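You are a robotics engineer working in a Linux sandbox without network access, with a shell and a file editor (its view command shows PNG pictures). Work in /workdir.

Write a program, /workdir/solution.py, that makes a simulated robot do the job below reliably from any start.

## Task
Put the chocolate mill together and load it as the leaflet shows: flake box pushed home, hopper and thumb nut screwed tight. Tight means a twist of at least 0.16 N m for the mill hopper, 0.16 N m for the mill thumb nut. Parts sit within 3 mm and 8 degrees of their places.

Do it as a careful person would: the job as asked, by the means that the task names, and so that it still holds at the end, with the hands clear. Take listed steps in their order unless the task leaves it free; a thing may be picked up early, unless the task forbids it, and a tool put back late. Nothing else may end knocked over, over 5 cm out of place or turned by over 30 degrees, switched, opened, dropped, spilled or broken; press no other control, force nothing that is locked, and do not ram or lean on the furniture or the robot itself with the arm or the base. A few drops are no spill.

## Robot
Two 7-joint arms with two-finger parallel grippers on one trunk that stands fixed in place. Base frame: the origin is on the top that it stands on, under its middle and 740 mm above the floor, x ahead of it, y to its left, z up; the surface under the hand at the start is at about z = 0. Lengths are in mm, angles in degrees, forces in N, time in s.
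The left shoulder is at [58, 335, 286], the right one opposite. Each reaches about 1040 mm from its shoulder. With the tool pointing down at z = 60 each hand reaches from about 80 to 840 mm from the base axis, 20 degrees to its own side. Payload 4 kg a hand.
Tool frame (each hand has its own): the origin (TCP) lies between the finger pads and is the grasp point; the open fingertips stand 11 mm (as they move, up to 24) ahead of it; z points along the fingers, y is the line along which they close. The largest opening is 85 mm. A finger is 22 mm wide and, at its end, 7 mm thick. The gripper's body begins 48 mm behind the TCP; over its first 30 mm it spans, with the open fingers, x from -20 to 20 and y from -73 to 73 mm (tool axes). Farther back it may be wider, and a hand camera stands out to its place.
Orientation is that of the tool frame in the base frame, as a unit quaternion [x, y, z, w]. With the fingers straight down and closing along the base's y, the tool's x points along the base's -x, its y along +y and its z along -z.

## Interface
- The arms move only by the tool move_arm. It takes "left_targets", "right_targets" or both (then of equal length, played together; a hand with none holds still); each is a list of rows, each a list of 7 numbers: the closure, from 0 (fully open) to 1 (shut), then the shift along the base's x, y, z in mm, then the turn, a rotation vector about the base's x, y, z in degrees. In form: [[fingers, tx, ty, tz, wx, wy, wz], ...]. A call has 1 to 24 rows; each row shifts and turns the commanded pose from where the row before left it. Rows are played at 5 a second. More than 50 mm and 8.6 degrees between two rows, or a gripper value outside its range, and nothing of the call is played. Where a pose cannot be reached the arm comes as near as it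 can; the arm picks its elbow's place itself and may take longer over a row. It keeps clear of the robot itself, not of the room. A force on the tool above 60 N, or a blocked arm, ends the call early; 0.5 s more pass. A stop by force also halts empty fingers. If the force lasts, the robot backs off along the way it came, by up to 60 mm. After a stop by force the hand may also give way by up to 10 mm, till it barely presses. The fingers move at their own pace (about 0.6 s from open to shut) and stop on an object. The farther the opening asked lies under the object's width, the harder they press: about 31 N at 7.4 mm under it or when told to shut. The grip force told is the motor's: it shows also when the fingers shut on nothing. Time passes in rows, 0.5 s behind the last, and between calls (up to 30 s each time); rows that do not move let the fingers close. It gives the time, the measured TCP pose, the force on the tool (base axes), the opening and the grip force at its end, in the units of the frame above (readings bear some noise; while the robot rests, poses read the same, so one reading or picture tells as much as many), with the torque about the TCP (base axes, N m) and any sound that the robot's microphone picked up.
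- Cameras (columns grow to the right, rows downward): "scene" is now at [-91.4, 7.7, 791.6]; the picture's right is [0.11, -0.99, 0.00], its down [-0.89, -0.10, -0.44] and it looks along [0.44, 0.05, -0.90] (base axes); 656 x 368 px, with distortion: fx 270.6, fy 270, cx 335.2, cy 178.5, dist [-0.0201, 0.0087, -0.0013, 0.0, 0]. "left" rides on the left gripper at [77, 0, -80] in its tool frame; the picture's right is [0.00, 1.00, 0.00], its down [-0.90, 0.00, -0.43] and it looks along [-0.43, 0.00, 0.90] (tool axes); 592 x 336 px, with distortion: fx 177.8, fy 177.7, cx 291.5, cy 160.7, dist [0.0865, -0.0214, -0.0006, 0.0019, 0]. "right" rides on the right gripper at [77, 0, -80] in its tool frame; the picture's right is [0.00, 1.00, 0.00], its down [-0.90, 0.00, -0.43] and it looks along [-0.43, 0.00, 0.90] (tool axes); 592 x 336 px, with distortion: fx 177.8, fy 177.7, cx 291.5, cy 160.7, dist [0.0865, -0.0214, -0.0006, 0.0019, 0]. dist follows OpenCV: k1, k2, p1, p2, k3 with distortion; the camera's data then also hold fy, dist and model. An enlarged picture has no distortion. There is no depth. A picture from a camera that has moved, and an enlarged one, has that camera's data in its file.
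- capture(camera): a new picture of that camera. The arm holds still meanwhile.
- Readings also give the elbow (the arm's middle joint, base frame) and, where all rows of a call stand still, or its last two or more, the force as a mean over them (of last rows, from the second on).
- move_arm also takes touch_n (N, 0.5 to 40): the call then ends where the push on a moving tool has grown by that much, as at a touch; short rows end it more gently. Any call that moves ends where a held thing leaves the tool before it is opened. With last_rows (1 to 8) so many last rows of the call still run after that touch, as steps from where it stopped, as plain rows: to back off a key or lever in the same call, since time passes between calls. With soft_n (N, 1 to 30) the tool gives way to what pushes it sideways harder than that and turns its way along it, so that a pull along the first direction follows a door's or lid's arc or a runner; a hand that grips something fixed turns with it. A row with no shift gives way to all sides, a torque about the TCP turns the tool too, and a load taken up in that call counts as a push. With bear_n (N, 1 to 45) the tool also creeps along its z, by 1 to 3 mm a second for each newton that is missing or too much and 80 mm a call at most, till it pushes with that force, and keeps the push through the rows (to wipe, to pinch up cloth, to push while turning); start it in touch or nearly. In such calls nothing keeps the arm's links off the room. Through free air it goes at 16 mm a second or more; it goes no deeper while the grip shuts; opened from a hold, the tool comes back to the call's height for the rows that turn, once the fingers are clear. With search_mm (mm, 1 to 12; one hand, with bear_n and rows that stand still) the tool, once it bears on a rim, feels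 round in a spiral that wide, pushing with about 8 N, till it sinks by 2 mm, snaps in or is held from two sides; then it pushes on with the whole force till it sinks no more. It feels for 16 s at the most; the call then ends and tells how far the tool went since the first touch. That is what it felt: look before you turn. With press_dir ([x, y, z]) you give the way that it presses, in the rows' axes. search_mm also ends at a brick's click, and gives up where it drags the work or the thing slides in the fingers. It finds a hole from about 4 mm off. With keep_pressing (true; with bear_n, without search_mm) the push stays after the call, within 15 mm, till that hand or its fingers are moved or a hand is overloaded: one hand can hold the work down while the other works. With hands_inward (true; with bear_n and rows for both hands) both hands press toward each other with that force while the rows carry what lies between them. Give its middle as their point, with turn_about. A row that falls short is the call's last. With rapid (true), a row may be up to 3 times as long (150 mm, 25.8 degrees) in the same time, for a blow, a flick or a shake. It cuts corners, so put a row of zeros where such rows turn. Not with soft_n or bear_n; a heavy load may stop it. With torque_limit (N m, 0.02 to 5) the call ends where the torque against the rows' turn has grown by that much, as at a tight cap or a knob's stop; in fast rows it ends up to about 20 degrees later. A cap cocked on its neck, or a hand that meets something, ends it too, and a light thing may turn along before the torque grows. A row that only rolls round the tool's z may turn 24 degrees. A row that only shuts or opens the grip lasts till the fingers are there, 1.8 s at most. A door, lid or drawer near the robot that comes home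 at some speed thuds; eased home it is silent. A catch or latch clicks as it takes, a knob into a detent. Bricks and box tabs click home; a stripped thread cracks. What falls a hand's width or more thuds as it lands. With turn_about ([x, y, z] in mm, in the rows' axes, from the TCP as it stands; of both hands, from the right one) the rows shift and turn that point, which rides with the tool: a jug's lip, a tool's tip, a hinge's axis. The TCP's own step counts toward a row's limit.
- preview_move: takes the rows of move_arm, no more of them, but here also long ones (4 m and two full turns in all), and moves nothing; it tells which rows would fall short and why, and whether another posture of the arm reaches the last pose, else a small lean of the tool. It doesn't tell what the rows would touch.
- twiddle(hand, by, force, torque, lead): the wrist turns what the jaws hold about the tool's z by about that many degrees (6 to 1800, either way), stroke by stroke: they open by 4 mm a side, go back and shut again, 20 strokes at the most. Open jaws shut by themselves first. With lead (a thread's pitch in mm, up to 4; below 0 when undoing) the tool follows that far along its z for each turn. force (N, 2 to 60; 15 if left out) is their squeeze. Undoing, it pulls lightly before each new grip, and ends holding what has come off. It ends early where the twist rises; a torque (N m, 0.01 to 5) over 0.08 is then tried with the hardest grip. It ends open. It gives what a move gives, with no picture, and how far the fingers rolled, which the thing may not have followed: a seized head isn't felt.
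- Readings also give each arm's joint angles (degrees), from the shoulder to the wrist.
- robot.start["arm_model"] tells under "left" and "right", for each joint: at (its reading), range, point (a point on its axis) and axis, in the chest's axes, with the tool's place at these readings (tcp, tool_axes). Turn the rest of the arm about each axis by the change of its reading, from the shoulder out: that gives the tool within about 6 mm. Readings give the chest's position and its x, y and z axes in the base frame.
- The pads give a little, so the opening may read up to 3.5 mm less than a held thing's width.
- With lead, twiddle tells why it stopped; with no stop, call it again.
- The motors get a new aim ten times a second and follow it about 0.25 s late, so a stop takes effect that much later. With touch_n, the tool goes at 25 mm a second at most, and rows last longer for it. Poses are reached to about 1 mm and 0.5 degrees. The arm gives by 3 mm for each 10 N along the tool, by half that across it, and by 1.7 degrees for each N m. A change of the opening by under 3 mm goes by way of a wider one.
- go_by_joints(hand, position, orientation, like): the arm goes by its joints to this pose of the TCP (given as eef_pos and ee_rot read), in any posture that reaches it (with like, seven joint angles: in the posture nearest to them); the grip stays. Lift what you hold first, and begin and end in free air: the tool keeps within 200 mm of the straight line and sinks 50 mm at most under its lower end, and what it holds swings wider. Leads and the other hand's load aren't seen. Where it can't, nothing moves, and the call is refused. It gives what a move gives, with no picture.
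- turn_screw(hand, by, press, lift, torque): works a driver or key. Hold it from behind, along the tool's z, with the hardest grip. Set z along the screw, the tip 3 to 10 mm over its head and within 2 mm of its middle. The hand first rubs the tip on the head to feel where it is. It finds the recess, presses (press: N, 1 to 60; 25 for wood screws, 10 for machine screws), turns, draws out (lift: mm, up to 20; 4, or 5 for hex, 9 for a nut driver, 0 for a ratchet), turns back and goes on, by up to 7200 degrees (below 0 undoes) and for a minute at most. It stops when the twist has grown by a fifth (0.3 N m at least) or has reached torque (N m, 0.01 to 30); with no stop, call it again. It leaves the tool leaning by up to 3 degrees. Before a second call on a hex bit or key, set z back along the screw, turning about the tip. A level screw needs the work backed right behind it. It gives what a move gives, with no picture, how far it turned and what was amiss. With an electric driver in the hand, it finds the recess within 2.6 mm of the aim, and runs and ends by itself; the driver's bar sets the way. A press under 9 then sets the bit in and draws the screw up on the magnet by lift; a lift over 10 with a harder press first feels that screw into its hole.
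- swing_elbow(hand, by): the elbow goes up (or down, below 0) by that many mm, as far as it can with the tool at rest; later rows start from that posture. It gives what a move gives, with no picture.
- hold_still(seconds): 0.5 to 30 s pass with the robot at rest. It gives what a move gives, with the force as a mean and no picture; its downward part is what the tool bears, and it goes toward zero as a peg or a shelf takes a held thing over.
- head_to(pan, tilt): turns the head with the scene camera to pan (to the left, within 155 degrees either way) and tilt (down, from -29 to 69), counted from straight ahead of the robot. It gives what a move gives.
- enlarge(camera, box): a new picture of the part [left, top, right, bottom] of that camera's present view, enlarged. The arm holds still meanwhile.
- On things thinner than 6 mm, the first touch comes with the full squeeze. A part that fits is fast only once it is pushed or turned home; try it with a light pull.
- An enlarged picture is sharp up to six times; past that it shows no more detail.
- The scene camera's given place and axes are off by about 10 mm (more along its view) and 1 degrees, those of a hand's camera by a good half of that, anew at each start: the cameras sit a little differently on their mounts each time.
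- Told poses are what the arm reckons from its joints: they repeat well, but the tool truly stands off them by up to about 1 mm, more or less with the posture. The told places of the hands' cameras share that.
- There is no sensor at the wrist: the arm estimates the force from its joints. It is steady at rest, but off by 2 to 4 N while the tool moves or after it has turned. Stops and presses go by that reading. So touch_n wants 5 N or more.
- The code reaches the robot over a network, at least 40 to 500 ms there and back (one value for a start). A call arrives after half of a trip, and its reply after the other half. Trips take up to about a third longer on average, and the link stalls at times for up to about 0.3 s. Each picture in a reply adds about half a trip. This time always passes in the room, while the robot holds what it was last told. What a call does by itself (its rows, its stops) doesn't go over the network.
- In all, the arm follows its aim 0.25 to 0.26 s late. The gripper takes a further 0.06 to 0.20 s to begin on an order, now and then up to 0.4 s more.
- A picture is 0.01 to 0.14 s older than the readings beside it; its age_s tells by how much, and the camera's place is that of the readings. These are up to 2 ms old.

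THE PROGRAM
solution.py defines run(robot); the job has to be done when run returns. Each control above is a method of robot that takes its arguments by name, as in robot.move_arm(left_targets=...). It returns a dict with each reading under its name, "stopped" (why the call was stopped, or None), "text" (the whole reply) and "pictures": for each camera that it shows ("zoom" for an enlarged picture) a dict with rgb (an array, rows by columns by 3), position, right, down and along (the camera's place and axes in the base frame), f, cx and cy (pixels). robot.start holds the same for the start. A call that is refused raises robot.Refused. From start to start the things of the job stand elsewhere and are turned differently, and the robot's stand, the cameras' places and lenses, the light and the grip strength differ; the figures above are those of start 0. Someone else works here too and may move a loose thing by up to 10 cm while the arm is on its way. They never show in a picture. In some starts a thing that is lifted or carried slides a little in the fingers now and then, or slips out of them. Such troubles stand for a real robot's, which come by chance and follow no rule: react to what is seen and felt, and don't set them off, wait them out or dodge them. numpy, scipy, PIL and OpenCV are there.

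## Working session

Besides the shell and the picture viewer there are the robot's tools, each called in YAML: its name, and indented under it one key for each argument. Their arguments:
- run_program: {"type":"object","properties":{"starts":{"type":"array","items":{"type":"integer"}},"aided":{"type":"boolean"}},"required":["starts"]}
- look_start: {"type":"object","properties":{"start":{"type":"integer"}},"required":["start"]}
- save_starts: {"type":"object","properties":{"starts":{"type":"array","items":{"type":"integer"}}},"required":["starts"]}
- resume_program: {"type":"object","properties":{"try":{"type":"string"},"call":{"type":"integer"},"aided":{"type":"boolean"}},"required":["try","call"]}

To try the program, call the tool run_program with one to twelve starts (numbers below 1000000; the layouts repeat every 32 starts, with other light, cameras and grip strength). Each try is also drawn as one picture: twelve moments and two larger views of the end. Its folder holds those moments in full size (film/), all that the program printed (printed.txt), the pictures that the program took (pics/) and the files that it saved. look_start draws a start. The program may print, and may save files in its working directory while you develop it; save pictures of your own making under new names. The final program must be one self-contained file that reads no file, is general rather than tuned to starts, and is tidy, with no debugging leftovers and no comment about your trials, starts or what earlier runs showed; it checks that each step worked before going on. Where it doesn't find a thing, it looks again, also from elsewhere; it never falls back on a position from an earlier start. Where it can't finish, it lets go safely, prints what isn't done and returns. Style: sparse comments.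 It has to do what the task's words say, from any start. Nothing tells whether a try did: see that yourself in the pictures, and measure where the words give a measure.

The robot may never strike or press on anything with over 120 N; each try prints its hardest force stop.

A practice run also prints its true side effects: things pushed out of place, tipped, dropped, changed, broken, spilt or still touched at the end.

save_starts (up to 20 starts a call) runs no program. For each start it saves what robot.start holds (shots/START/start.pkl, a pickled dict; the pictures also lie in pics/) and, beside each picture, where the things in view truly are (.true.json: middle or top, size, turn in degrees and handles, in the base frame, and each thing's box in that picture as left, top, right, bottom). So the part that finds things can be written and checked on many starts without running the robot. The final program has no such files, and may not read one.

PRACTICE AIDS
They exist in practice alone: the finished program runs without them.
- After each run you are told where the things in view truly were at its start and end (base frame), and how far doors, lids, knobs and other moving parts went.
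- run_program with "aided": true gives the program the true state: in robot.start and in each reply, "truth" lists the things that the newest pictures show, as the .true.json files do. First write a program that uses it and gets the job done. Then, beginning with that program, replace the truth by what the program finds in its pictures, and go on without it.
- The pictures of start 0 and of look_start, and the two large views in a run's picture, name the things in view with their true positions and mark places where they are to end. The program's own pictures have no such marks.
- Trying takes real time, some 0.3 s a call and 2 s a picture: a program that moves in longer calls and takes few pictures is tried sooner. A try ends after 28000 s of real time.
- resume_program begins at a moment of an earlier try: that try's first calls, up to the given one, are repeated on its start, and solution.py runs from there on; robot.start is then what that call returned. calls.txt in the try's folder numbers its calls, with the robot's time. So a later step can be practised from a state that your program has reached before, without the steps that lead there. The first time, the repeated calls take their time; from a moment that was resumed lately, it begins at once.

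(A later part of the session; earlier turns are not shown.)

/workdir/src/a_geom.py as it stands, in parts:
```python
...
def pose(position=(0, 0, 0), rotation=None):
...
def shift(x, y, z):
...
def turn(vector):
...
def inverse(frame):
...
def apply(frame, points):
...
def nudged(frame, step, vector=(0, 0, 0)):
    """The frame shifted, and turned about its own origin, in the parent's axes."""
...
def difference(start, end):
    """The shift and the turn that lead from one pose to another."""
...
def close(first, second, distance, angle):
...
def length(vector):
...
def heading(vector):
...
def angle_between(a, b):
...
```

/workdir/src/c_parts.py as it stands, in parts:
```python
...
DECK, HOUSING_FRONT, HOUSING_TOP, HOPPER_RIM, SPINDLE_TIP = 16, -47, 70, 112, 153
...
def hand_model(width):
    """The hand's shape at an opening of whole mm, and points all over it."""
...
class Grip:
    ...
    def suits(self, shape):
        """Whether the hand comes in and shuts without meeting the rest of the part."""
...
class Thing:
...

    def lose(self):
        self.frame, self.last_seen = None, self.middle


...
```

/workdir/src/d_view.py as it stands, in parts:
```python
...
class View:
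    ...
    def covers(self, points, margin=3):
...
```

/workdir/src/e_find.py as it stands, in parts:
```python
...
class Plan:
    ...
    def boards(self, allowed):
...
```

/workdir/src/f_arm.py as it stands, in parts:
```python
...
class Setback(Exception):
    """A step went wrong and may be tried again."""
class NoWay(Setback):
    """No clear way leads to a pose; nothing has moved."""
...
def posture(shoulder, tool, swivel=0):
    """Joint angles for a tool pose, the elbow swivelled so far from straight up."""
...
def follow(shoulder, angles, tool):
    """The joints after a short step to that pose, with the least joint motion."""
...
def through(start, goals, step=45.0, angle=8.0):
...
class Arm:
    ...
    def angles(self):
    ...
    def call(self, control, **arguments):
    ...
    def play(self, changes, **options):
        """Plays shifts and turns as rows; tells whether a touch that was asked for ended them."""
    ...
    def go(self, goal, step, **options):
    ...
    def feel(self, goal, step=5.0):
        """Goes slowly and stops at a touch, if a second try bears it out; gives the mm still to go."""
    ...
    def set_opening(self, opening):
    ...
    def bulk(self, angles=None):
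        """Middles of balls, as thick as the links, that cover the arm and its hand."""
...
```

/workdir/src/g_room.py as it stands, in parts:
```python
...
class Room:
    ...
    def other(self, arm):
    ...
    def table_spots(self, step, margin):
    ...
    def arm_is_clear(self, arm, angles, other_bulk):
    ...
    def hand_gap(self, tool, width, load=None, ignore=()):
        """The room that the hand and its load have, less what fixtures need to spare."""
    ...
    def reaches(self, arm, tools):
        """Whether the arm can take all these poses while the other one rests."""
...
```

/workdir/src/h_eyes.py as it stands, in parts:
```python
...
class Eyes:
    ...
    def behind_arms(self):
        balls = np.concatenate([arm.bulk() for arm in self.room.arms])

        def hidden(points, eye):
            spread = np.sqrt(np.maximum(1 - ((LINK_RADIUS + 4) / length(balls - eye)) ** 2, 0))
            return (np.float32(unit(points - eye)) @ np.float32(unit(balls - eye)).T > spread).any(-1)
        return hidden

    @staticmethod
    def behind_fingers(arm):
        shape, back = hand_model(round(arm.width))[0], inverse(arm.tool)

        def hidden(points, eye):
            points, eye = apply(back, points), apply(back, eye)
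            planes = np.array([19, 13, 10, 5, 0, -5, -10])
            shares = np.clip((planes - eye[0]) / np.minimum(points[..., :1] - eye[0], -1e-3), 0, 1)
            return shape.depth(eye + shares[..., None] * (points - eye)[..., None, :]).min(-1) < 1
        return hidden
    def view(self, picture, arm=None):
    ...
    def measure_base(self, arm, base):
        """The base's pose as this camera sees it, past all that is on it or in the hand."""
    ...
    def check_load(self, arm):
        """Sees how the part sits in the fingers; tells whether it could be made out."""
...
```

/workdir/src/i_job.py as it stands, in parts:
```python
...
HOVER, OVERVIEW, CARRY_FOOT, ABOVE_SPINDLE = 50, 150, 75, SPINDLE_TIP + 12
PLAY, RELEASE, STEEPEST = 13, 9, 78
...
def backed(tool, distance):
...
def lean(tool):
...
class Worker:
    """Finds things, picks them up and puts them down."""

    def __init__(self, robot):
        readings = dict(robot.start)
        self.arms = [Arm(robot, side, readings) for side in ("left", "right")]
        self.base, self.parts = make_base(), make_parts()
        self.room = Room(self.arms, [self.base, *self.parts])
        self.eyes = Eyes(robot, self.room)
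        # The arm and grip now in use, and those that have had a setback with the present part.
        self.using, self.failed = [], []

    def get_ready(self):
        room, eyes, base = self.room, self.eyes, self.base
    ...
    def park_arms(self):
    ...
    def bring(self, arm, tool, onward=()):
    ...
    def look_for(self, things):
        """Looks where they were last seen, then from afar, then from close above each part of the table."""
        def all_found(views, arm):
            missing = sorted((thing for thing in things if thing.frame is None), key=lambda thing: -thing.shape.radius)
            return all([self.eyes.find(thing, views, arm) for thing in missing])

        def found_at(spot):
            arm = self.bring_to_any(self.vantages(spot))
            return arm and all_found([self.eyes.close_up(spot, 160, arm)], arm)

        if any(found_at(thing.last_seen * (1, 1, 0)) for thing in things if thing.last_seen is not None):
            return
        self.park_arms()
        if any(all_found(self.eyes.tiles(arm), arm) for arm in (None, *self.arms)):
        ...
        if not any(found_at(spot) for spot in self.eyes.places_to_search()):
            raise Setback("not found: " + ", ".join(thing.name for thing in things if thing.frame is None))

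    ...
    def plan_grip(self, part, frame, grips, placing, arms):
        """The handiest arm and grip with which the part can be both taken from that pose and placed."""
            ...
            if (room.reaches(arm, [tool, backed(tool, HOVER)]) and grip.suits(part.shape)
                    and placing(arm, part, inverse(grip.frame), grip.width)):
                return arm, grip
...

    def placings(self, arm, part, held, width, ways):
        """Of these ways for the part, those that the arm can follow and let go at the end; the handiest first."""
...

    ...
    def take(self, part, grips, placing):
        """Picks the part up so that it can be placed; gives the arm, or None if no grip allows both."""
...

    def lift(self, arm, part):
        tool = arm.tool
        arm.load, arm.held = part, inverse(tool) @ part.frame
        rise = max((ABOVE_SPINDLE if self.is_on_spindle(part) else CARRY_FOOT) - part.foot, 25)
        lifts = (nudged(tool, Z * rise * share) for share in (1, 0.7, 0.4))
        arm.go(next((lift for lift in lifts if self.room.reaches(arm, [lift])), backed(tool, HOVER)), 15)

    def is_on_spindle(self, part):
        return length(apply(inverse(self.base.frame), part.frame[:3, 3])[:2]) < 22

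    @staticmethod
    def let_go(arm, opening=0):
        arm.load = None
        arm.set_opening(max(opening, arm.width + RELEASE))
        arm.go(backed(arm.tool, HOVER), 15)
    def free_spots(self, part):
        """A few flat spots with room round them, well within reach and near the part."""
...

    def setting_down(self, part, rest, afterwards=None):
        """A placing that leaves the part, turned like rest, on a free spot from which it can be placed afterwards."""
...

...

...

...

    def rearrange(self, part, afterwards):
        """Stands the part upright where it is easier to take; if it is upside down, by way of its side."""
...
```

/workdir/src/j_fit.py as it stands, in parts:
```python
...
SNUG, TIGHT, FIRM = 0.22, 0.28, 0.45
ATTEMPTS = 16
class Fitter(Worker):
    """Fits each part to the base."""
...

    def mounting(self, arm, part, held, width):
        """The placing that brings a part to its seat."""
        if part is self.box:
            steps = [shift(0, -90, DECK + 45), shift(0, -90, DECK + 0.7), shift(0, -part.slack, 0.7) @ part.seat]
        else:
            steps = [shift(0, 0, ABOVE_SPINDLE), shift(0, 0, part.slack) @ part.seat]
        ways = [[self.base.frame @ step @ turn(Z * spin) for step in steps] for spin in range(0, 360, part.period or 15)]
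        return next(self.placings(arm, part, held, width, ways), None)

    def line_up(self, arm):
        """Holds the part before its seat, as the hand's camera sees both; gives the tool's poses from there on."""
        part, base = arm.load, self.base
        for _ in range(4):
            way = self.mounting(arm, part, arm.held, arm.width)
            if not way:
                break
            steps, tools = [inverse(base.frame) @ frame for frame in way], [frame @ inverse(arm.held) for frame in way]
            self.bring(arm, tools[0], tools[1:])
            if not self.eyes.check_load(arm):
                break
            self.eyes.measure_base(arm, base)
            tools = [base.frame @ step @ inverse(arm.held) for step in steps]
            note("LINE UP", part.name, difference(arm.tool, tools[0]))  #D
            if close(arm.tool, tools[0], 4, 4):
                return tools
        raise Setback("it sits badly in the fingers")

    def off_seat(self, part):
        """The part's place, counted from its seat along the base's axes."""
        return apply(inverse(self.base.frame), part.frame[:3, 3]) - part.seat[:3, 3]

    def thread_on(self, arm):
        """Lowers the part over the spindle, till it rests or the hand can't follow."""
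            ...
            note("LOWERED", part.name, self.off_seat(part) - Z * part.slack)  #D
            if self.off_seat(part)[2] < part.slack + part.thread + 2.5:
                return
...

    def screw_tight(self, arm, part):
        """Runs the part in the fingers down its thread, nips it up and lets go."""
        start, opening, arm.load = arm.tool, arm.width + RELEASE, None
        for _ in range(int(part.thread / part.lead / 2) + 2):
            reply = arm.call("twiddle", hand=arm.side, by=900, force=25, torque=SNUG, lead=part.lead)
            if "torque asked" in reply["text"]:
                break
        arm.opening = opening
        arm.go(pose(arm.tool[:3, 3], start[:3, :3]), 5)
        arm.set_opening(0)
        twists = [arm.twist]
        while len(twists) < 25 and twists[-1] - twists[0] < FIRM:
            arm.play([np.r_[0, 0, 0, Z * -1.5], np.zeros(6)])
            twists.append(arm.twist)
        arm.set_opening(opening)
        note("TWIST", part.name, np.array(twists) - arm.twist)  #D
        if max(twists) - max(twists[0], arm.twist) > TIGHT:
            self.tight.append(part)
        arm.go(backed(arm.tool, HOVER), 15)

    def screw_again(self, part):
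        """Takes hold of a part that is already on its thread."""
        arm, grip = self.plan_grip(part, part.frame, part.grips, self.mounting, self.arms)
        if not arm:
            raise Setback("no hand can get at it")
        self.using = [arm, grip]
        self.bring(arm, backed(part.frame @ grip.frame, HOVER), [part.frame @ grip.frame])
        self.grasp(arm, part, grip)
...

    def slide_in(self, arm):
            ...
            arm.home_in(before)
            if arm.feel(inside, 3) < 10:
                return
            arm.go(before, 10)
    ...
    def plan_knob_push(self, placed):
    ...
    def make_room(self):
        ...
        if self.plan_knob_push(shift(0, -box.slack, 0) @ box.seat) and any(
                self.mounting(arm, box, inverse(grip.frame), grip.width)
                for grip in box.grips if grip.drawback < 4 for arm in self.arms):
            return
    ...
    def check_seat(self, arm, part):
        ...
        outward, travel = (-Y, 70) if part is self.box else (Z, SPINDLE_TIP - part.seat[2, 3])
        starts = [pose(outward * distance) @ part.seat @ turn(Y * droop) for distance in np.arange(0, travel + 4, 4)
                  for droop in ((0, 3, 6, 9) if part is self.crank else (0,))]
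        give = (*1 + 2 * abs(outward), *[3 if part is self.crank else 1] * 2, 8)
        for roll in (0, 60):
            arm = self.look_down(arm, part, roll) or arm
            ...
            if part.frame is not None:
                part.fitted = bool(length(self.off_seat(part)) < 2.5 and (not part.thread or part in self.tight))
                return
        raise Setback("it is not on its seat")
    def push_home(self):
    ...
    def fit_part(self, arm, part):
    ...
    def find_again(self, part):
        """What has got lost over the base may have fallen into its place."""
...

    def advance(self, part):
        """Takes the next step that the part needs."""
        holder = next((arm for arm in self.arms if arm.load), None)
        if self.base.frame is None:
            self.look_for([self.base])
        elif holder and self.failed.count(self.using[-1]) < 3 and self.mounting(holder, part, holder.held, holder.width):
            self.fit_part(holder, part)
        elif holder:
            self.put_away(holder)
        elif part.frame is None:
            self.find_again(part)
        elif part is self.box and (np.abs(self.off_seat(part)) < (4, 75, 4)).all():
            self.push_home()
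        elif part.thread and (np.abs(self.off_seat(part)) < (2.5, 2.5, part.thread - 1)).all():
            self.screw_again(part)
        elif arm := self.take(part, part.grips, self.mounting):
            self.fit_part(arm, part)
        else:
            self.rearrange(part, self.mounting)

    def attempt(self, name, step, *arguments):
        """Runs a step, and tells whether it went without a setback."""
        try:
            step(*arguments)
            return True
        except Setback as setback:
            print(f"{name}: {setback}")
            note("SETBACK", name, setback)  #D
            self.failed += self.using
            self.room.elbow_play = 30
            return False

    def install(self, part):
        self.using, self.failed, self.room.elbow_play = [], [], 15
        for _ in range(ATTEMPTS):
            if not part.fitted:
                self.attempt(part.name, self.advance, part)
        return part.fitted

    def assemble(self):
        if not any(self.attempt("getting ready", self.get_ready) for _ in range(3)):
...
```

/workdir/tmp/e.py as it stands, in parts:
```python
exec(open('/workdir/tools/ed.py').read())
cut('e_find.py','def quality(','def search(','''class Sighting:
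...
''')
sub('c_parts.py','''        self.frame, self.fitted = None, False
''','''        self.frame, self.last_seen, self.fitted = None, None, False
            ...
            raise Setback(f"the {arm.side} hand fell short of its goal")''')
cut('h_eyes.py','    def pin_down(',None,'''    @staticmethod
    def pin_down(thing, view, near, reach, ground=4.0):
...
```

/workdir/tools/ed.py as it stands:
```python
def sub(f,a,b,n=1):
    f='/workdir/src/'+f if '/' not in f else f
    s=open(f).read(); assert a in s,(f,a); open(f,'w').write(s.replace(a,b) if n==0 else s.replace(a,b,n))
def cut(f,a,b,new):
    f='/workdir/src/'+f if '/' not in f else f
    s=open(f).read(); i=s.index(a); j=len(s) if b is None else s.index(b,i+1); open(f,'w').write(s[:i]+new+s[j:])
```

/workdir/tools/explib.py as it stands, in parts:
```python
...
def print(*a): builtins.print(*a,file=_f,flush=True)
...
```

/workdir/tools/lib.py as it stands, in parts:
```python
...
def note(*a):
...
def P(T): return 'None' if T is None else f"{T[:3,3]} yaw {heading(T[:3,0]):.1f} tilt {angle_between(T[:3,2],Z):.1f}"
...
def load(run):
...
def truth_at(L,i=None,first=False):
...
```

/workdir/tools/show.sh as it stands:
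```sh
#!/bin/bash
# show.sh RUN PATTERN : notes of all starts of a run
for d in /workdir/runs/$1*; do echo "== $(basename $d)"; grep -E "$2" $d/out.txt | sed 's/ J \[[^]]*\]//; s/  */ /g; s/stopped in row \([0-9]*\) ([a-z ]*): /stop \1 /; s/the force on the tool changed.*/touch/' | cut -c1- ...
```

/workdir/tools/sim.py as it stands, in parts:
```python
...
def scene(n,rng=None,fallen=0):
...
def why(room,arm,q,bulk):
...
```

```bash
cd /workdir && grep -E '# (67|68) ' runs/013_start7/out.txt | cut -c1-330; python3 - <<'E'
import sys; sys.path.insert(0,'tools')
from lib import *
L=load('013_start7')
for e in L:
    if e['kind']=='call' and 63<=e['n']<=69:
        for t in e['reply'].get('truth') or []:
            if t['name'] in ('mill flake box','chocolate mill base'): print(e['n'],t['name'],t['centre'],t.get('yaw'),t.get('size'),end='; ')
        print(e['reply']['stopped'])
E
cat tools/sim.py
```

```text
 116.9    # 67 move l 14 {'touch_n': 7} [197.1, -102.4, 53.1] F [1.5, 1.2, 3.5] Mz 0.00 w 18.00 33.50 J [72, 46, 0, 90, 0, 57, 0] ['stopped in row 10 (left hand): the force on the tool changed by as much as was asked; the commanded pose now l']
 118.2    # 68 move l 8 {'touch_n': 7} [196.8, -102.9, 53.1] F [0.2, 2.2, -2.7] Mz -0.03 w 18.00 34.00 J [72, 46, 0, 90, 0, 57, -1] ['stopped in row 3 (left hand): the force on the tool changed by as much as was asked; the commanded pose now li']
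63 chocolate mill base [227.0, -196.0, 77.0] -162.0 [130.0, 165.0, 153.0]; 63 mill flake box [203.0, -121.0, 78.0] -162.0 [57.0, 100.0, 35.0]; None
64 chocolate mill base [227.0, -196.0, 77.0] -162.0 [130.0, 165.0, 153.0]; 64 mill flake box [202.0, -121.0, 34.0] -162.0 [57.0, 100.0, 35.0]; None
65 chocolate mill base [227.0, -196.0, 77.0] -162.0 [130.0, 165.0, 153.0]; 65 mill flake box [203.0, -122.0, 34.0] -162.0 [57.0, 100.0, 35.0]; None
66 chocolate mill base [227.0, -196.0, 77.0] -162.0 [130.0, 165.0, 153.0]; 66 mill flake box [203.0, -121.0, 34.0] -162.0 [57.0, 100.0, 35.0]; None
67 chocolate mill base [227.0, -196.0, 77.0] -162.0 [130.0, 165.0, 153.0]; 67 mill flake box [209.0, -140.0, 34.0] -162.0 [57.0, 100.0, 35.0]; stopped in row 10 (left hand): the force on the tool changed by as much as was asked; the commanded pose now lies on the row's line, as far along as the tool got
68 chocolate mill base [227.0, -196.0, 77.0] -162.0 [130.0, 165.0, 153.0]; 68 mill flake box [209.0, -140.0, 35.0] -162.0 [57.0, 100.0, 35.0]; stopped in row 3 (left hand): the force on the tool changed by as much as was asked; the commanded pose now lies on the row's line, as far along as the tool got
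69 chocolate mill base [227.0, -196.0, 77.0] -162.0 [130.0, 165.0, 153.0]; 69 mill flake box [203.0, -121.0, 34.0] -162.0 [57.0, 100.0, 35.0]; None
# kinematic stand-in for testing the planner
exec(open('/workdir/tools/lib.py').read())
QUIET=True
class Sim:
    class Refused(Exception): pass
    def __init__(s,st): s.start=st; s.r=dict(st); s.rows=0; s.gbj=0
    def put(s,arm,q):
        T=chain(arm.shoulder,q)[0]; h=arm.side
        s.r.update({h+'_eef_pos':T[:3,3],h+'_ee_rot':Rotation.from_matrix(T[:3,:3]).as_quat(),h+'_joint angles':q*JOINT_SIGNS[h],'stopped':None,'text':''})
    def move_arm(s,left_targets=None,right_targets=None,**k):
        arm=s.w.arms[left_targets is None]; rows=left_targets or right_targets; T=arm.tool; q=arm.angles
        for r in rows:
            assert length(np.array(r[1:4]))<=50 and length(np.array(r[4:]))<=8.6,r
            T=nudged(T,r[1:4],r[4:]); q=follow(arm.shoulder,q,T); s.rows+=1
            if not ((q>JOINT_LOW-4)&(q<JOINT_HIGH+3)).all(): s.ev.append('RANGE')
        s.put(arm,q); w=85*(1-rows[-1][0])
        if w<1:
            if arm.load: w=arm.width
            elif len(s.w.using)==2 and len(rows)==1 and not any(rows[0][1:]): w=s.w.using[1].width
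        s.r[arm.side+'_grip_width']=w
        return dict(s.r)
    def go_by_joints(s,hand,position,orientation,like):
        arm=s.w.arms[hand=='right']; s.put(arm,np.array(like)*JOINT_SIGNS[hand]); s.gbj+=1; return dict(s.r)
def rest_on(room,th,xy,R):
    c=R@pose(-th.shape.middle); p=apply(pose((*xy,0))@c,th.shape.skin)
    return pose((*xy,(room.ground(p)-p[:,2]).max()))@c
_plans={}
def scene(n,rng=None,fallen=0):
    st,tr=shot(n); sim=Sim(st); w=sim.w=Fitter(sim); room=w.room; sim.ev=[]
    if n not in _plans: w.eyes.map_table(); _plans[n]=room.walls,room.leaflet
    room.walls,room.leaflet=_plans[n]
    room.boards=[shift(*t['centre'][:2],0)@turn(Z*t['yaw']) for k,t in tr.items() if 'board' in k]
    for a in w.arms: sim.put(a,follow(a.shoulder,a.angles,a.tool)); a.readings.update(sim.r); a.rest=room.resting_posture(a)
    for th in room.things:
        t=tr.get(TRUE[th.name]) or truth_at(load('006_start7'))[TRUE[th.name]]
        R=turn(Z*(t['yaw'] if rng is None else rng.uniform(0,360)))
        if th.rests and fallen and rng.random()<fallen: R=R@th.rests[rng.integers(len(th.rests))]
        th.frame=rest_on(room,th,t['centre'][:2],R)
    w.base.frame=grounded(w.base.frame)
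    for f in ('inspect','measure','measure_base'): setattr(w.eyes,f,lambda *a:None)
    w.eyes.check_load=lambda *a:True
    def lf(things): raise KeyError('lost')
    w.look_for=lf; w.screw_tight=lambda arm,part: w.let_go(arm)
    def cs(arm,part,*a):
        spin=turn(Z*heading((inverse(w.base.frame)@part.frame)[:3,0])); part.fitted=True; part.seat=part.seat@spin; part.frame=w.base.frame@part.seat
        if hasattr(w,'look_down') and not w.look_down(arm,part): sim.ev.append('NOLOOK')
    w.check_seat=cs
    old=w.put_down
    def pd(*a): sim.ev.append('stage'); old(*a)
    w.put_down=pd
    return sim,w
def play(sim,w,only=None):
    out=[]; w.park_arms(); B=w.base.frame
    try:
        if only in (None,'flake box'): w.make_room()
    except Setback as e: out.append('ROOM '+str(e))
    if B is not w.base.frame: out.append('made room')
    for p in w.parts:
        sim.ev=[]; w.using,w.failed,w.room.elbow_play=[],[],15; t=time.time(); F=p.frame
        try:
            for _ in range(6 if only in(None,p.name) else 0):
                try: w.advance(p)
                except Setback as e: sim.ev.append(str(e)[-22:]); w.failed+=w.using; w.room.elbow_play=30
                if p.fitted or sum('get at' in e for e in sim.ev)>1: break
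        except KeyError: pass
        if not p.fitted:
            if only in(None,p.name): sim.ev.append('FAIL '+P(F))
            p.fitted=True; p.frame=w.base.frame@p.seat
            for a in w.arms: a.load=None
        if time.time()-t>15: sim.ev.append(f'{time.time()-t:.0f}s')
        if sim.ev: out.append(f"{p.name}: {', '.join(k+('x%d'%len(g) if len(g)>1 else '') for k,g in ((k,list(g)) for k,g in itertools.groupby(sim.ev)))}")
    return out
def why(room,arm,q,bulk):
    l=arm.links(q)[12:]
    return f"range {within_range(q)} fix {room.fixture_gap(l).min()-70:.0f} other {cdist(l,bulk).min()-116:.0f} self {cdist(l[-12:],arm.links(q)[:12]).min()-106:.0f} q {q.round()}"
```

```bash
cd /workdir && cp -r src tmp/src_013 && python3 - <<'E'
exec(open('tools/ed.py').read())
# ---- eyes
sub('h_eyes.py','''    @staticmethod
    def pin_down(''','''    def places_to_search(self):
        """Spots that between them lie near all of the table, those hidden from the head first."""
        spots = self.room.table_spots(40, 60)
        weights, near = np.where(self.view(self.lenses["scene"]).covers(spots), 1, 5), cdist(spots, spots) < 150
        while (near @ weights).max() > 2:
            best = np.argmax(near @ weights)
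            weights[near[best]] = 0
            yield spots[best]

    @staticmethod
    def pin_down(''')
# ---- worker
sub('i_job.py','''                    and placing(arm, part, inverse(grip.frame), grip.width)):''','''                    and any(placing(arm, part, inverse(grip.frame), grip.width))):''')
sub('i_job.py','''    """Finds things, picks them up and puts them down."""
''','''    """Finds things, picks them up and puts them down.

    A way is a list of poses for a part, and a placing yields the ways that suit an arm and its hold on the part.
    """
''')
sub('i_job.py','def placings(','def usable(')
cut('i_job.py','    def lift(','    def is_on_spindle','''    def lift(self, arm, part):
        tool, on_spindle = arm.tool, self.is_on_spindle(part)
        arm.load, arm.held = part, inverse(tool) @ part.frame
        rise = max((ABOVE_SPINDLE if on_spindle else CARRY_FOOT) - part.foot, 25)
        lifts = (nudged(tool, Z * rise * share) for share in (1, 0.7, 0.4))
        goal = next((lift for lift in lifts if self.room.reaches(arm, [lift])), backed(tool, HOVER))
        if not on_spindle:
            arm.go(goal, 15)
        elif arm.feel(goal) > 6:
            arm.feel(tool)
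            self.let_go(arm)
            raise Setback("it is stuck on the spindle")

''')
cut('i_job.py','    def setting_down(','    def rearrange','''    def setting_down(self, part, rest, afterwards=None, drop=3):
        """A placing that leaves the part, turned like rest, on a free spot from which it can be placed afterwards.

        Where the fingers stand out below the part, it is let go up to drop mm above the spot.
        """
        centred = rest @ pose(-part.shape.middle)
        standing = pose(-Z * apply(centred, part.shape.skin)[:, 2].min()) @ centred
        spots = self.free_spots(part)

        @functools.cache
        def is_useful(number, spin):
            frame = pose(spots[number]) @ turn(Z * spin) @ standing
            return not afterwards or self.plan_grip(part, frame, part.grips, afterwards, self.arms)[0]

        def placing(arm, _, held, width):
            tool = standing @ inverse(held)
            above = max(0, 2 - apply(tool, hand_model(round(width))[1])[:, 2].min())
            for number, spot in enumerate(spots if lean(tool) < STEEPEST and above < drop else ()):
                frames = [pose(spot + Z * above) @ turn(Z * spin) @ standing for spin in range(0, 360, 30)]
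                for way in self.usable(arm, part, held, width, [[nudged(f, Z * CARRY_FOOT), f] for f in frames]):
                    if is_useful(number, round(heading(way[-1][:3, 0])) % (part.period or 1)):
                        yield way
        return placing

    def carry(self, arm, placing):
        """Takes the load to the start of a way; gives that way."""
        for way in itertools.islice(placing(arm, arm.load, arm.held, arm.width), 16):
            tools = [frame @ inverse(arm.held) for frame in way]
            with contextlib.suppress(NoWay):
                self.bring(arm, tools[0], tools[1:])
                return way
        raise NoWay(f"the {arm.side} arm finds no way to place it")

    def put_down(self, arm, placing):
        room, end = self.room, self.carry(arm, placing)[-1]
        tool = end @ inverse(arm.held)
        self.eyes.check_load(arm)
        seen = end @ inverse(arm.held)
        if room.reaches(arm, [seen]) and room.hand_gap(seen, arm.width, ignore=[arm.load]) > 0:
            tool = seen
        if arm.feel(nudged(tool, Z * 10)) < 2:
            arm.feel(nudged(tool, -Z), 2)
        self.let_go(arm)

    def put_away(self, arm):
        """Puts down what the hand holds, on whichever side it can."""
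        part = arm.load
        for drop, rest in itertools.product((6, 20), (np.eye(4), *part.rests, pose(rotation=part.frame[:3, :3]))):
            with contextlib.suppress(NoWay):
                return self.put_down(arm, self.setting_down(part, rest, drop=drop))
        arm.feel(nudged(arm.tool, -Z * part.foot))
        self.let_go(arm)

''')
# ---- fitter
cut('j_fit.py','    def mounting(','    def off_seat','''    def mounting(self, arm, part, held, width):
        """The placing that brings a part to its seat; a thread has to lie along the tool's z."""
        if part.thread and (angle_between(held[:3, 2], -Z) > 4 or length(held[:2, 3]) > 2):
            return
        if part is self.box:
            steps = [shift(0, -90, DECK + 45), shift(0, -90, DECK + 0.7), shift(0, -part.slack, 0.7) @ part.seat]
        else:
            steps = [shift(0, 0, ABOVE_SPINDLE), shift(0, 0, part.slack + part.seat[2, 3])]
        ways = [[self.base.frame @ step @ turn(Z * spin) for step in steps] for spin in range(0, 360, part.period or 15)]
        yield from self.usable(arm, part, held, width, ways)

    def line_up(self, arm):
        """Holds the part before its seat, as the hand's camera sees both; gives the tool's poses from there on."""
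        part, base = arm.load, self.base
        for _ in range(4):
            steps = inverse(base.frame) @ self.carry(arm, self.mounting)
            if not self.eyes.check_load(arm):
                break
            self.eyes.measure_base(arm, base)
            tools = base.frame @ steps @ inverse(arm.held)
            note("LINE UP", part.name, difference(arm.tool, tools[0]), "held", arm.held[:3, 3], angle_between(arm.held[:3, 2], -Z))  #D
            if close(arm.tool, tools[0], 4, 4) and self.can_mount(arm):
                return tools
        raise Setback("it sits badly in the fingers")

    def can_mount(self, arm):
        return any(self.mounting(arm, arm.load, arm.held, arm.width))

''')
sub('j_fit.py','part.slack + part.thread + 2.5:','part.slack + (part.thread + 2.5 if part.thread else 5.5):')
cut('j_fit.py','    def screw_tight(','    def screw_again','''    def screw_tight(self, arm, part):
        """Runs the part in the fingers down its thread, nips it up and lets go."""
        start, opening, arm.load = arm.tool, arm.width + RELEASE, None
        for _ in range(int(part.thread / part.lead / 2) + 2):
            reply = arm.call("twiddle", hand=arm.side, by=900, force=25, torque=SNUG, lead=part.lead)
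            if "torque asked" in reply["text"]:
                break
        arm.opening = opening
        arm.go(pose(arm.tool[:3, 3], start[:3, :3]), 5)
        if any(self.nip_up(arm) > TIGHT for _ in range(3)):
            self.tight.append(part)
        arm.go(backed(arm.tool, HOVER), 15)

    @staticmethod
    def nip_up(arm):
        """Grips, turns on in small steps and opens again; gives the twist that was borne."""
        opening = arm.opening
        arm.set_opening(0)
        twists = [arm.twist]
        while len(twists) < 10 and twists[-1] - twists[0] < FIRM:
            arm.play([np.r_[0, 0, 0, Z * -1.5], np.zeros(6)])
            twists.append(arm.twist)
        arm.set_opening(opening)
        note("TWIST", np.array(twists) - arm.twist)  #D
        return max(twists) - max(twists[0], arm.twist)

''')
sub('j_fit.py','''            if arm.feel(inside, 3) < 10:
''','''            left = arm.feel(inside, 3)
            if left < 10 or left < 25 and self.plan_knob_push(inverse(self.base.frame) @ self.box.frame):
''')
sub('j_fit.py','''                self.mounting(arm, box, inverse(grip.frame), grip.width)
''','''                any(self.mounting(arm, box, inverse(grip.frame), grip.width))
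''')
sub('j_fit.py','''                part.fitted = bool(length(self.off_seat(part)) < 2.5 and (not part.thread or part in self.tight))
''','''                part.fitted = self.is_within(part, limits) and (not part.thread or part in self.tight)
''')
sub('j_fit.py','''        starts = [pose(outward * distance) @ part.seat @ turn(Y * droop) for distance in np.arange(0, travel + 4, 4)
                  for droop in ((0, 3, 6, 9) if part is self.crank else (0,))]
        give = (*1 + 2 * abs(outward), *[3 if part is self.crank else 1] * 2, 8)
''','''        # The crank droops on its square till the nut holds it down.
        droops, limits = ((0, 3, 6, 9), (2.5, 2.5, 6.5)) if part is self.crank else ((0,), (2.5, 2.5, 3))
        starts = [pose(outward * distance) @ part.seat @ turn(Y * droop)
                  for distance in np.arange(0, travel + 4, 4) for droop in droops]
        give = (*1 + 2 * abs(outward), *[1 + droops[-1] / 4] * 2, 8)
''')
sub('j_fit.py','''    def thread_on(''','''    def is_within(self, part, limits):
        return bool((np.abs(self.off_seat(part)) < limits).all())

    def thread_on(''')
sub('j_fit.py','''self.mounting(holder, part, holder.held, holder.width):''','''self.can_mount(holder):''')
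sub('j_fit.py','''(np.abs(self.off_seat(part)) < (4, 75, 4)).all():''','''self.is_within(part, (4, 75, 4)):''')
sub('j_fit.py','''(np.abs(self.off_seat(part)) < (2.5, 2.5, part.thread - 1)).all():''','''self.is_within(part, (2, 2, part.thread + 1.2)):''')
E
tools/show.sh 013 'LOWERED (thumb|hopper)|load (thumb|hopper)' 120
```

```text
== 013_start0
 175.7 load hopper [ 0.76 0.74 -1.93 -0.08 1.41 0.03] 0.78 (0, 0, 0)
 202.4 load hopper [ 0.33 0.02 -0.87 -0. -0.27 0. ] 0.85 (0, 0, 0)
 213.2 LOWERED hopper [1.21 0.38 6.45]
 434.6 load thumb nut [ 0.17 0.46 -0.04 -0.31 -0.46 0. ] 0.84 (0, 0, 0)
 440.6 LOWERED thumb nut [ 0.76 -0.39 7.75]
== 013_start1
 214.5 load hopper [ 0.15 0.06 -0.81 0.1 -0.14 0. ] 0.80 (0, 0, 0)
 228.2 LOWERED hopper [-0.32 0.15 5.58]
== 013_start10
 157.8 load hopper [ 0.22 0.43 0.33 -0.04 0.03 0.03] 0.71 (0, 0, 0)
 167.7 LOWERED hopper [0.12 0.61 4.86]
 226.7 load hopper [ 1.81 -0.42 0.8 0.49 2.25 0. ] 0.78 (0, 0, 0)
== 013_start2
 148.0 load hopper [ 0.26 -0.15 -0.5 0.01 -0.04 -0. ] 0.75 (0, 0, 0)
 159.5 LOWERED hopper [0.71 0.3 4.81]
 473.8 load thumb nut [ 0.39 -0.44 -0.42 -0.02 -0.25 -0. ] 0.88 (0, 0, 0)
 478.1 LOWERED thumb nut [0.46 0.66 7.96]
== 013_start5
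 211.9 load hopper [ 1.09 -0.36 -1.91 0.21 0.33 -0. ] 0.78 (0, 0, 0)
 226.1 LOWERED hopper [-1.38 0.68 7.42]
 497.4 load thumb nut [ 0.08 0.29 -0.64 -0.14 -0.53 -0. ] 0.85 (0, 0, 0)
 522.9 load thumb nut [-0.26 -0.32 -0.54 0.49 -0.49 0. ] 0.86 (0, 0, 0)
 529.1 LOWERED thumb nut [-0.47 0.47 7.68]
== 013_start7
 351.4 load hopper [ 0.01 -0.28 -0.3 0.08 0.44 -0.02] 0.75 (0, 0, 0)
 377.1 load hopper [ 0.68 -0.11 -0.85 -0.05 0.07 0.01] 0.76 (0, 0, 0)
 388.8 LOWERED hopper [-0.17 -0.89 5.7 ]
```

```bash
cd /workdir && OMP_NUM_THREADS=1 python3 - <<'E'
exec(open('tools/sim.py').read())
sim,w=scene(0)
for p in w.parts:
    g=p.grips[0]
    way=next(w.mounting(w.arms[0],p,inverse(g.frame),g.width),None) or next(w.mounting(w.arms[1],p,inverse(g.frame),g.width))
    t=way[-1]@g.frame
    print(p.name,[round(float(w.room.hand_gap(nudged(t,Z*dz),wd,ignore=[p])),1) for wd in (g.width,g.width+9) for dz in (0,-2,-4)])
    p.fitted=True; p.frame=w.base.frame@p.seat
E
```

```text
flake box [6.0, 6.0, 6.0, 6.0, 6.0, 6.0]
grating disc [3.7, 3.7, 2.7, 3.7, 3.7, 2.7]
hopper [11.6, 9.6, 7.6, 11.6, 9.6, 7.6]
chocolate wheel [2.0, -0.0, -2.0, 3.6, 1.6, -0.4]
press plate [3.0, 3.0, 3.0, 7.5, 7.5, 7.5]
crank [3.6, 1.6, 1.3, 5.8, 5.8, 5.8]
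thumb nut [5.5, 3.5, 1.5, 6.5, 4.5, 2.5]
```

```bash
cd /workdir && python3 - <<'E'
exec(open('tools/ed.py').read())
sub('j_fit.py','''        """The placing that brings a part to its seat; a thread has to lie along the tool's z."""
        if part.thread and (angle_between(held[:3, 2], -Z) > 4 or length(held[:2, 3]) > 2):
            return
''','''        """The placing that brings a part to its seat."""
        if not part.can_be_fitted(held):
            return
''')
sub('c_parts.py','''    def lose(self):''','''    def can_be_fitted(self, held):
        """A thread has to lie along the tool's z."""
        return not self.thread or angle_between(held[:3, 2], -Z) < 4 and length(held[:2, 3]) < 2.5

    def lose(self):''')
sub('j_fit.py','''4, 4) and self.can_mount(arm):''','''4, 4) and part.can_be_fitted(arm.held):''')
sub('j_fit.py','''    def can_mount(self, arm):
        return any(self.mounting(arm, arm.load, arm.held, arm.width))

''','')
cut('j_fit.py','    def advance(',None,'''    def advance(self, part):
        """Takes the next step that the part needs."""
        holder = next((arm for arm in self.arms if arm.load), None)
        if self.base.frame is None:
            self.look_for([self.base])
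        elif holder:
            if self.failed.count(self.using[-1]) < 2 and any(self.mounting(holder, part, holder.held, holder.width)):
                self.fit_part(holder, part)
            else:
                self.put_away(holder)
        elif part.frame is None:
            self.find_again(part)
        elif part is self.box and self.is_within(part, (4, 75, 4)):
            self.push_home()
        elif part.thread and self.is_within(part, (2, 2, part.thread + 1.2)):
            self.screw_again(part)
        elif arm := self.take(part, part.grips, self.mounting):
            self.fit_part(arm, part)
        else:
            self.rearrange(part, self.mounting)

    def attempt(self, name, step, *arguments):
        """Runs a step, and tells whether it went without a setback."""
        try:
            step(*arguments)
            return True
        except Exception as trouble:
            print(f"{name}: {trouble}")
            note("SETBACK", name, trouble if isinstance(trouble, Setback) else "BUG " + _tb.format_exc())  #D
            self.failed += self.using
            self.room.elbow_play = 30
            return False

    def install(self, part):
        self.using, self.failed, self.room.elbow_play = [], [], 15
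        for _ in range(ATTEMPTS):
            if not part.fitted and self.vain_searches < 3:
                self.attempt(part.name, self.advance, part)
        return part.fitted

    def assemble(self):
        if not any(self.attempt("getting ready", self.get_ready) for _ in range(3)):
            return
        self.attempt("survey", self.look_for, self.parts)
        self.attempt("base", self.make_room)
        for part in self.parts:
            if not self.install(part):
                return

    def stand_back(self):
        for arm in self.arms:
            if arm.load:
                self.attempt(arm.load.name, self.put_away, arm)
        self.attempt("standing back", self.park_arms)


def run(robot):
    fitter = Fitter(robot)
    fitter.assemble()
    fitter.stand_back()
    missing = [part.name for part in fitter.parts if not part.fitted]
    print("Not fitted: " + ", ".join(missing) if missing else "The mill is assembled and loaded.")
''')
sub('i_job.py','''        self.using, self.failed = [], []
''','''        self.using, self.failed = [], []
        self.vain_searches = 0
''')
sub('i_job.py','''            raise Setback("not found: "''','''            self.vain_searches += 1
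            raise Setback("not found: "''')
E
cat > tmp/s1.py <<'E'
exec(open('/workdir/tools/sim.py').read())
for n in map(int,sys.argv[1:]):
    t=time.time(); sim,w=scene(n); print(n,play(sim,w),sim.rows,round(time.time()-t),flush=True)
E
export OMP_NUM_THREADS=1; (python3 tmp/s1.py 0 1 2 3 4 5 6 7 > tmp/o1 2>&1 & python3 tmp/s1.py 8 9 10 11 12 13 14 15 > tmp/o2 2>&1; wait); cat tmp/o1 tmp/o2
```

```text
0 ['hopper: stage', 'chocolate wheel: stage'] 826 9
1 [] 742 5
2 ['press plate: stage'] 700 7
3 [] 686 6
4 ['grating disc: stage'] 887 9
5 ['press plate: stage'] 792 8
6 ['crank: stage'] 706 8
7 ['grating disc: stage', 'hopper: stage', 'press plate: stage', 'thumb nut: no hand can get at itx2, FAIL [ 138.  -415.     3.8] yaw 158.0 tilt 0.0'] 886 24
8 ['chocolate wheel: stage'] 865 9
9 ['press plate: stage', 'crank: stage'] 917 10
10 ['hopper: stage, arm finds no clear wayx3, 35s', 'crank: stage'] 812 41
11 [] 645 5
12 [] 679 5
13 ['press plate: stage'] 712 7
14 ['press plate: stage', 'crank: stage'] 923 12
15 ['grating disc: stage'] 830 7
```

```bash
cd /workdir && OMP_NUM_THREADS=1 python3 - <<'E'
exec(open('tools/sim.py').read())
sim,w=scene(7); w.park_arms(); room=w.room
nut=w.parts[-1]; print([ (t['centre'],t['size']) for k,t in truth_at(load('013_start7')).items() if 'nut' in k or 'board' in k], w.arms[1].shoulder, room.walls)
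print([ (b[:2,3],heading(b[:3,0])) for b in room.boards], apply(inverse(room.boards[0]),nut.middle),apply(inverse(room.boards[1]),nut.middle))
for p in w.parts[:-1]: p.fitted=True; p.frame=w.base.frame@p.seat
room.elbow_play=30
import collections
c=collections.Counter()
for g in nut.spare_grips:
    tool=nut.frame@g.frame
    if lean(tool)>=STEEPEST: continue
    gap=min([room.hand_gap(tool,g.width,ignore=[nut])]+[room.hand_gap(backed(tool,b),g.width+PLAY,ignore=[nut]) for b in (0,20,50)])
    r=[room.reaches(a,[tool,backed(tool,50)]) for a in w.arms]
    c[(round(lean(tool)),gap>1.5,tuple(r),g.suits(nut.shape))]+=1
for k in sorted(c): print(k,c[k])
pl=w.setting_down(nut,np.eye(4),w.mounting); print(w.free_spots(nut))
print(w.plan_grip(nut,nut.frame,nut.spare_grips,pl,w.arms))
print(w.plan_grip(nut,nut.frame,nut.spare_grips,w.setting_down(nut,np.eye(4)),w.arms))
g=nut.grips[0]; print([any(w.mounting(a,nut,inverse(g.frame),30)) for a in w.arms], inverse(g.frame))
E
```

```text
[([249.0, -421.0, 4.0], [200.0, 200.0, 8.0]), ([138.0, -415.0, 12.0], [30.0, 30.0, 16.0]), ([250.0, 161.0, 4.0], [200.0, 200.0, 8.0])] [  60.  -330.   285.9] [(array([ 0.01, -1.  , -0.  ]), np.float64(715.0)), (array([-0.01,  1.  ,  0.  ]), np.float64(445.0)), (array([1.  , 0.01, 0.  ]), np.float64(585.0))]Traceback (most recent call last):
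  File "<stdin>", line 4, in <module>
IndexError: list index out of range
```

```bash
cd /workdir && grep -E 'pin thumb' runs/013_start7/out.txt | cut -c1-120; OMP_NUM_THREADS=1 python3 - <<'E'
exec(open('tools/sim.py').read())
sim,w=scene(7); w.park_arms(); room=w.room
nut=w.parts[-1]
for p in w.parts[:-1]: p.fitted=True; p.frame=w.base.frame@p.seat
room.elbow_play=30
import collections
c=collections.Counter()
for g in nut.spare_grips:
    tool=nut.frame@g.frame
    if lean(tool)>=STEEPEST: continue
    gap=min([room.hand_gap(tool,g.width,ignore=[nut])]+[room.hand_gap(backed(tool,b),g.width+PLAY,ignore=[nut]) for b in (0,20,50)])
    r=[room.reaches(a,[tool,backed(tool,50)]) for a in w.arms]
    c[(round(lean(tool)),bool(gap>1.5),tuple(r),g.suits(nut.shape))]+=1
for k in sorted(c):
    if any(k[2]): print(k,c[k])
pl=w.setting_down(nut,np.eye(4),w.mounting); print(w.free_spots(nut))
print(w.plan_grip(nut,nut.frame,nut.spare_grips,pl,w.arms))
print(w.plan_grip(nut,nut.frame,nut.spare_grips,w.setting_down(nut,np.eye(4)),w.arms))
g=nut.grips[0]; print([any(w.mounting(a,nut,inverse(g.frame),30)) for a in w.arms])
E
```

```text
  56.2 pin thumb nut [310.03 293.35   7.79] yaw -0.2 tilt 17.4 0.51
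  56.2 pin thumb nut [141.98 -44.79  19.25] yaw 176.2 tilt 90.1 0.54
  56.2 pin thumb nut [ 141.21 -414.9     6.16] yaw -2.0 tilt 29.0 0.84
(15, False, (True, False), True) 8
(30, False, (False, True), True) 28
(30, False, (True, False), True) 12
(45, False, (False, True), True) 44
(45, False, (True, False), True) 8
(45, False, (True, True), True) 8
(60, False, (False, True), True) 20
(60, False, (True, False), True) 4
(60, False, (True, True), True) 12
(75, False, (False, True), True) 24
(75, False, (True, True), True) 8
[array([200., -20.,   0.]), array([340., 140.,   0.]), array([240.,  80.,   0.]), array([440., 140.,   0.]), array([380., 240.,   0.]), array([ 300., -560.,    0.])]
(None, None)
(None, None)
[True, True]
```

```bash
cd /workdir && cat > tmp/s2.py <<'E'
exec(open('tools/sim.py').read())
sim,w=scene(7); w.park_arms(); room=w.room
L=load('013_start7')
nut=w.parts[-1]
for e in L:
    if e['kind']=='keep' and e['tag']=='pin' and e['name']=='thumb nut': nut.frame=e['found'][0]
print(nut.frame, nut.foot)
for p in w.parts[:-1]: p.fitted=True; p.frame=w.base.frame@p.seat
room.elbow_play=30
import collections
c=collections.Counter()
for g in nut.spare_grips:
    tool=nut.frame@g.frame
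    if lean(tool)>=STEEPEST: continue
    gap=min([room.hand_gap(tool,g.width,ignore=[nut])]+[room.hand_gap(backed(tool,b),g.width+PLAY,ignore=[nut]) for b in (0,20,50)])
    r=[room.reaches(a,[tool,backed(tool,50)]) for a in w.arms]
    c[(round(lean(tool),-1),bool(gap>1.5),tuple(r),g.suits(nut.shape))]+=1
for k in sorted(c):
    if any(k[2]): print(k,c[k])
pl=w.setting_down(nut,np.eye(4),w.mounting)
print(w.plan_grip(nut,nut.frame,nut.grips,w.mounting,w.arms))
print(w.plan_grip(nut,nut.frame,nut.spare_grips,pl,w.arms))
print(play(sim,w,'thumb nut'))
E
OMP_NUM_THREADS=1 python3 tmp/s2.py; OMP_NUM_THREADS=1 python3 - <<'E'
exec(open('/workdir/tools/sim.py').read())
sim,w=scene(10); room=w.room
old=room.route
def route(arm,goal,onward=()):
    try: return old(arm,goal,onward)
    except NoWay:
        print('NOWAY',arm.side,P(arm.tool),arm.angles.round(),'->',P(goal),posture(arm.shoulder,goal).round(),arm.load and arm.load.name)
        ws=list(room.ways(arm,goal)); print('  ways',len(ws))
        for way in ws[:3]:
            q=arm.angles; b=room.other(arm).bulk()
            for i,f in enumerate(way+through(goal,onward)):
                q=follow(arm.shoulder,q,f)
                if not room.arm_is_clear(arm,q,b): print('   ',i,len(way),why(room,arm,q,b)); break
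        raise
room.route=route
print(play(sim,w,'hopper'))
E
```

```text
[[   0.88    0.     -0.48  141.21]
 [  -0.03    1.     -0.05 -414.9 ]
 [   0.48    0.05    0.87    6.16]
 [   0.      0.      0.      1.  ]] 1.3360053688320122
(20.0, False, (True, False), True) 2
(20.0, True, (True, False), True) 2
(30.0, False, (False, True), True) 4
(30.0, False, (True, False), True) 2
(30.0, True, (False, True), True) 12
(30.0, True, (True, False), True) 2
(40.0, False, (False, True), True) 14
(40.0, False, (True, False), True) 4
(40.0, True, (False, True), True) 2
(50.0, False, (False, True), True) 33
(50.0, False, (True, True), True) 7
(50.0, True, (False, True), True) 3
(50.0, True, (True, True), True) 1
(60.0, False, (False, True), True) 16
(60.0, False, (True, True), True) 4
(70.0, False, (False, True), True) 24
(70.0, False, (True, True), True) 12
(80.0, False, (False, True), True) 4
(None, None)
(<__main__.Arm object at 0x7f5cc6e68a50>, <__main__.Grip object at 0x7f5cae9e0e30>)
['thumb nut: stage']
NOWAY left [208.32 468.27 113.44] yaw 44.0 tilt 165.0 [ 30.  18.  16. 133.  -6.  45.   7.] -> [ 381.59 -220.92  113.44] yaw -30.0 tilt 165.0 [-57.  70.  -0.  24.  -7. 100. -27.] hopper
  ways 0
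NOWAY left [208.32 468.27 113.44] yaw 44.0 tilt 165.0 [ 30.  18.  16. 133.  -6.  45.   7.] -> [ 381.83 -220.    113.44] yaw 0.0 tilt 165.0 [-54.  63.  -0.  40. -12.  87. -52.] hopper
  ways 0
NOWAY left [208.32 468.27 113.44] yaw 44.0 tilt 165.0 [ 30.  18.  16. 133.  -6.  45.   7.] -> [ 381.59 -219.08  113.44] yaw 30.0 tilt 165.0 [-52.  56.  -0.  55. -16.  72. -77.] hopper
  ways 2
    29 48 range False fix -3 other 390 self 457 q [-14.  35. -14.  34.  -3. 116. -96.]
    36 55 range False fix 42 other 383 self 497 q [-13.  32. -20.  19.   4. 115. -96.]
NOWAY left [208.32 468.27 113.44] yaw 44.0 tilt 165.0 [ 30.  18.  16. 133.  -6.  45.   7.] -> [ 378.41 -220.92  113.44] yaw -150.0 tilt 165.0 [-67.  56.   0.  55.  16.  72.  78.] hopper
  ways 2
    20 42 range False fix 23 other 407 self 435 q [-13.  30. -13.  43.  16. 115.  47.]
    28 49 range False fix 23 other 381 self 442 q [-20.  31.  -2.  40.  11. 115.  92.]
NOWAY left [ 387.39 -207.2    85.74] yaw 60.0 tilt 165.0 [ -48.   51.   -7.   71.  -10.   53. -107.] -> [326.59 516.67 692.96] yaw 35.0 tilt 144.0 [ 35.  -8.  -0.  48.   0. 104.  -0.] None
  ways 0
NOWAY left [ 387.39 -207.2    85.74] yaw 60.0 tilt 165.0 [ -48.   51.   -7.   71.  -10.   53. -107.] -> [326.59 516.67 692.96] yaw 35.0 tilt 144.0 [ 35.  -8.  -0.  48.   0. 104.  -0.] None
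  ways 0
NOWAY left [ 387.39 -207.2    85.74] yaw 60.0 tilt 165.0 [ -48.   51.   -7.   71.  -10.   53. -107.] -> [326.59 516.67 692.96] yaw 35.0 tilt 144.0 [ 35.  -8.  -0.  48.   0. 104.  -0.] None
  ways 0
NOWAY left [ 387.39 -207.2    85.74] yaw 60.0 tilt 165.0 [ -48.   51.   -7.   71.  -10.   53. -107.] -> [326.59 516.67 692.96] yaw 35.0 tilt 144.0 [ 35.  -8.  -0.  48.   0. 104.  -0.] None
  ways 0
NOWAY left [ 387.39 -207.2    85.74] yaw 60.0 tilt 165.0 [ -48.   51.   -7.   71.  -10.   53. -107.] -> [326.59 516.67 692.96] yaw 35.0 tilt 144.0 [ 35.  -8.  -0.  48.   0. 104.  -0.] None
  ways 0
NOWAY left [ 387.39 -207.2    85.74] yaw 60.0 tilt 165.0 [ -48.   51.   -7.   71.  -10.   53. -107.] -> [326.59 516.67 692.96] yaw 35.0 tilt 144.0 [ 35.  -8.  -0.  48.   0. 104.  -0.] None
  ways 0
NOWAY left [ 387.39 -207.2    85.74] yaw 60.0 tilt 165.0 [ -48.   51.   -7.   71.  -10.   53. -107.] -> [326.59 516.67 692.96] yaw 35.0 tilt 144.0 [ 35.  -8.  -0.  48.   0. 104.  -0.] None
  ways 0
NOWAY left [ 387.39 -207.2    85.74] yaw 60.0 tilt 165.0 [ -48.   51.   -7.   71.  -10.   53. -107.] -> [326.59 516.67 692.96] yaw 35.0 tilt 144.0 [ 35.  -8.  -0.  48.   0. 104.  -0.] None
  ways 0
NOWAY left [ 387.39 -207.2    85.74] yaw 60.0 tilt 165.0 [ -48.   51.   -7.   71.  -10.   53. -107.] -> [326.59 516.67 692.96] yaw 35.0 tilt 144.0 [ 35.  -8.  -0.  48.   0. 104.  -0.] None
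  ways 0
NOWAY left [ 387.39 -207.2    85.74] yaw 60.0 tilt 165.0 [ -48.   51.   -7.   71.  -10.   53. -107.] -> [326.59 516.67 692.96] yaw 35.0 tilt 144.0 [ 35.  -8.  -0.  48.   0. 104.  -0.] None
  ways 0
NOWAY left [ 387.39 -207.2    85.74] yaw 60.0 tilt 165.0 [ -48.   51.   -7.   71.  -10.   53. -107.] -> [326.59 516.67 692.96] yaw 35.0 tilt 144.0 [ 35.  -8.  -0.  48.   0. 104.  -0.] None
  ways 0
NOWAY left [ 387.39 -207.2    85.74] yaw 60.0 tilt 165.0 [ -48.   51.   -7.   71.  -10.   53. -107.] -> [326.59 516.67 692.96] yaw 35.0 tilt 144.0 [ 35.  -8.  -0.  48.   0. 104.  -0.] None
  ways 0
NOWAY left [ 387.39 -207.2    85.74] yaw 60.0 tilt 165.0 [ -48.   51.   -7.   71.  -10.   53. -107.] -> [326.59 516.67 692.96] yaw 35.0 tilt 144.0 [ 35.  -8.  -0.  48.   0. 104.  -0.] None
  ways 0
NOWAY left [ 387.39 -207.2    85.74] yaw 60.0 tilt 165.0 [ -48.   51.   -7.   71.  -10.   53. -107.] -> [326.59 516.67 692.96] yaw 35.0 tilt 144.0 [ 35.  -8.  -0.  48.   0. 104.  -0.] None
  ways 0
NOWAY left [ 387.39 -207.2    85.74] yaw 60.0 tilt 165.0 [ -48.   51.   -7.   71.  -10.   53. -107.] -> [326.59 516.67 692.96] yaw 35.0 tilt 144.0 [ 35.  -8.  -0.  48.   0. 104.  -0.] None
  ways 0
NOWAY left [ 387.39 -207.2    85.74] yaw 60.0 tilt 165.0 [ -48.   51.   -7.   71.  -10.   53. -107.] -> [326.59 516.67 692.96] yaw 35.0 tilt 144.0 [ 35.  -8.  -0.  48.   0. 104.  -0.] None
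  ways 0
NOWAY left [ 387.39 -207.2    85.74] yaw 60.0 tilt 165.0 [ -48.   51.   -7.   71.  -10.   53. -107.] -> [326.59 516.67 692.96] yaw 35.0 tilt 144.0 [ 35.  -8.  -0.  48.   0. 104.  -0.] None
  ways 0
NOWAY left [ 387.39 -207.2    85.74] yaw 60.0 tilt 165.0 [ -48.   51.   -7.   71.  -10.   53. -107.] -> [326.59 516.67 692.96] yaw 35.0 tilt 144.0 [ 35.  -8.  -0.  48.   0. 104.  -0.] None
  ways 0
['hopper: stage, arm finds no clear wayx3, 60s']
```

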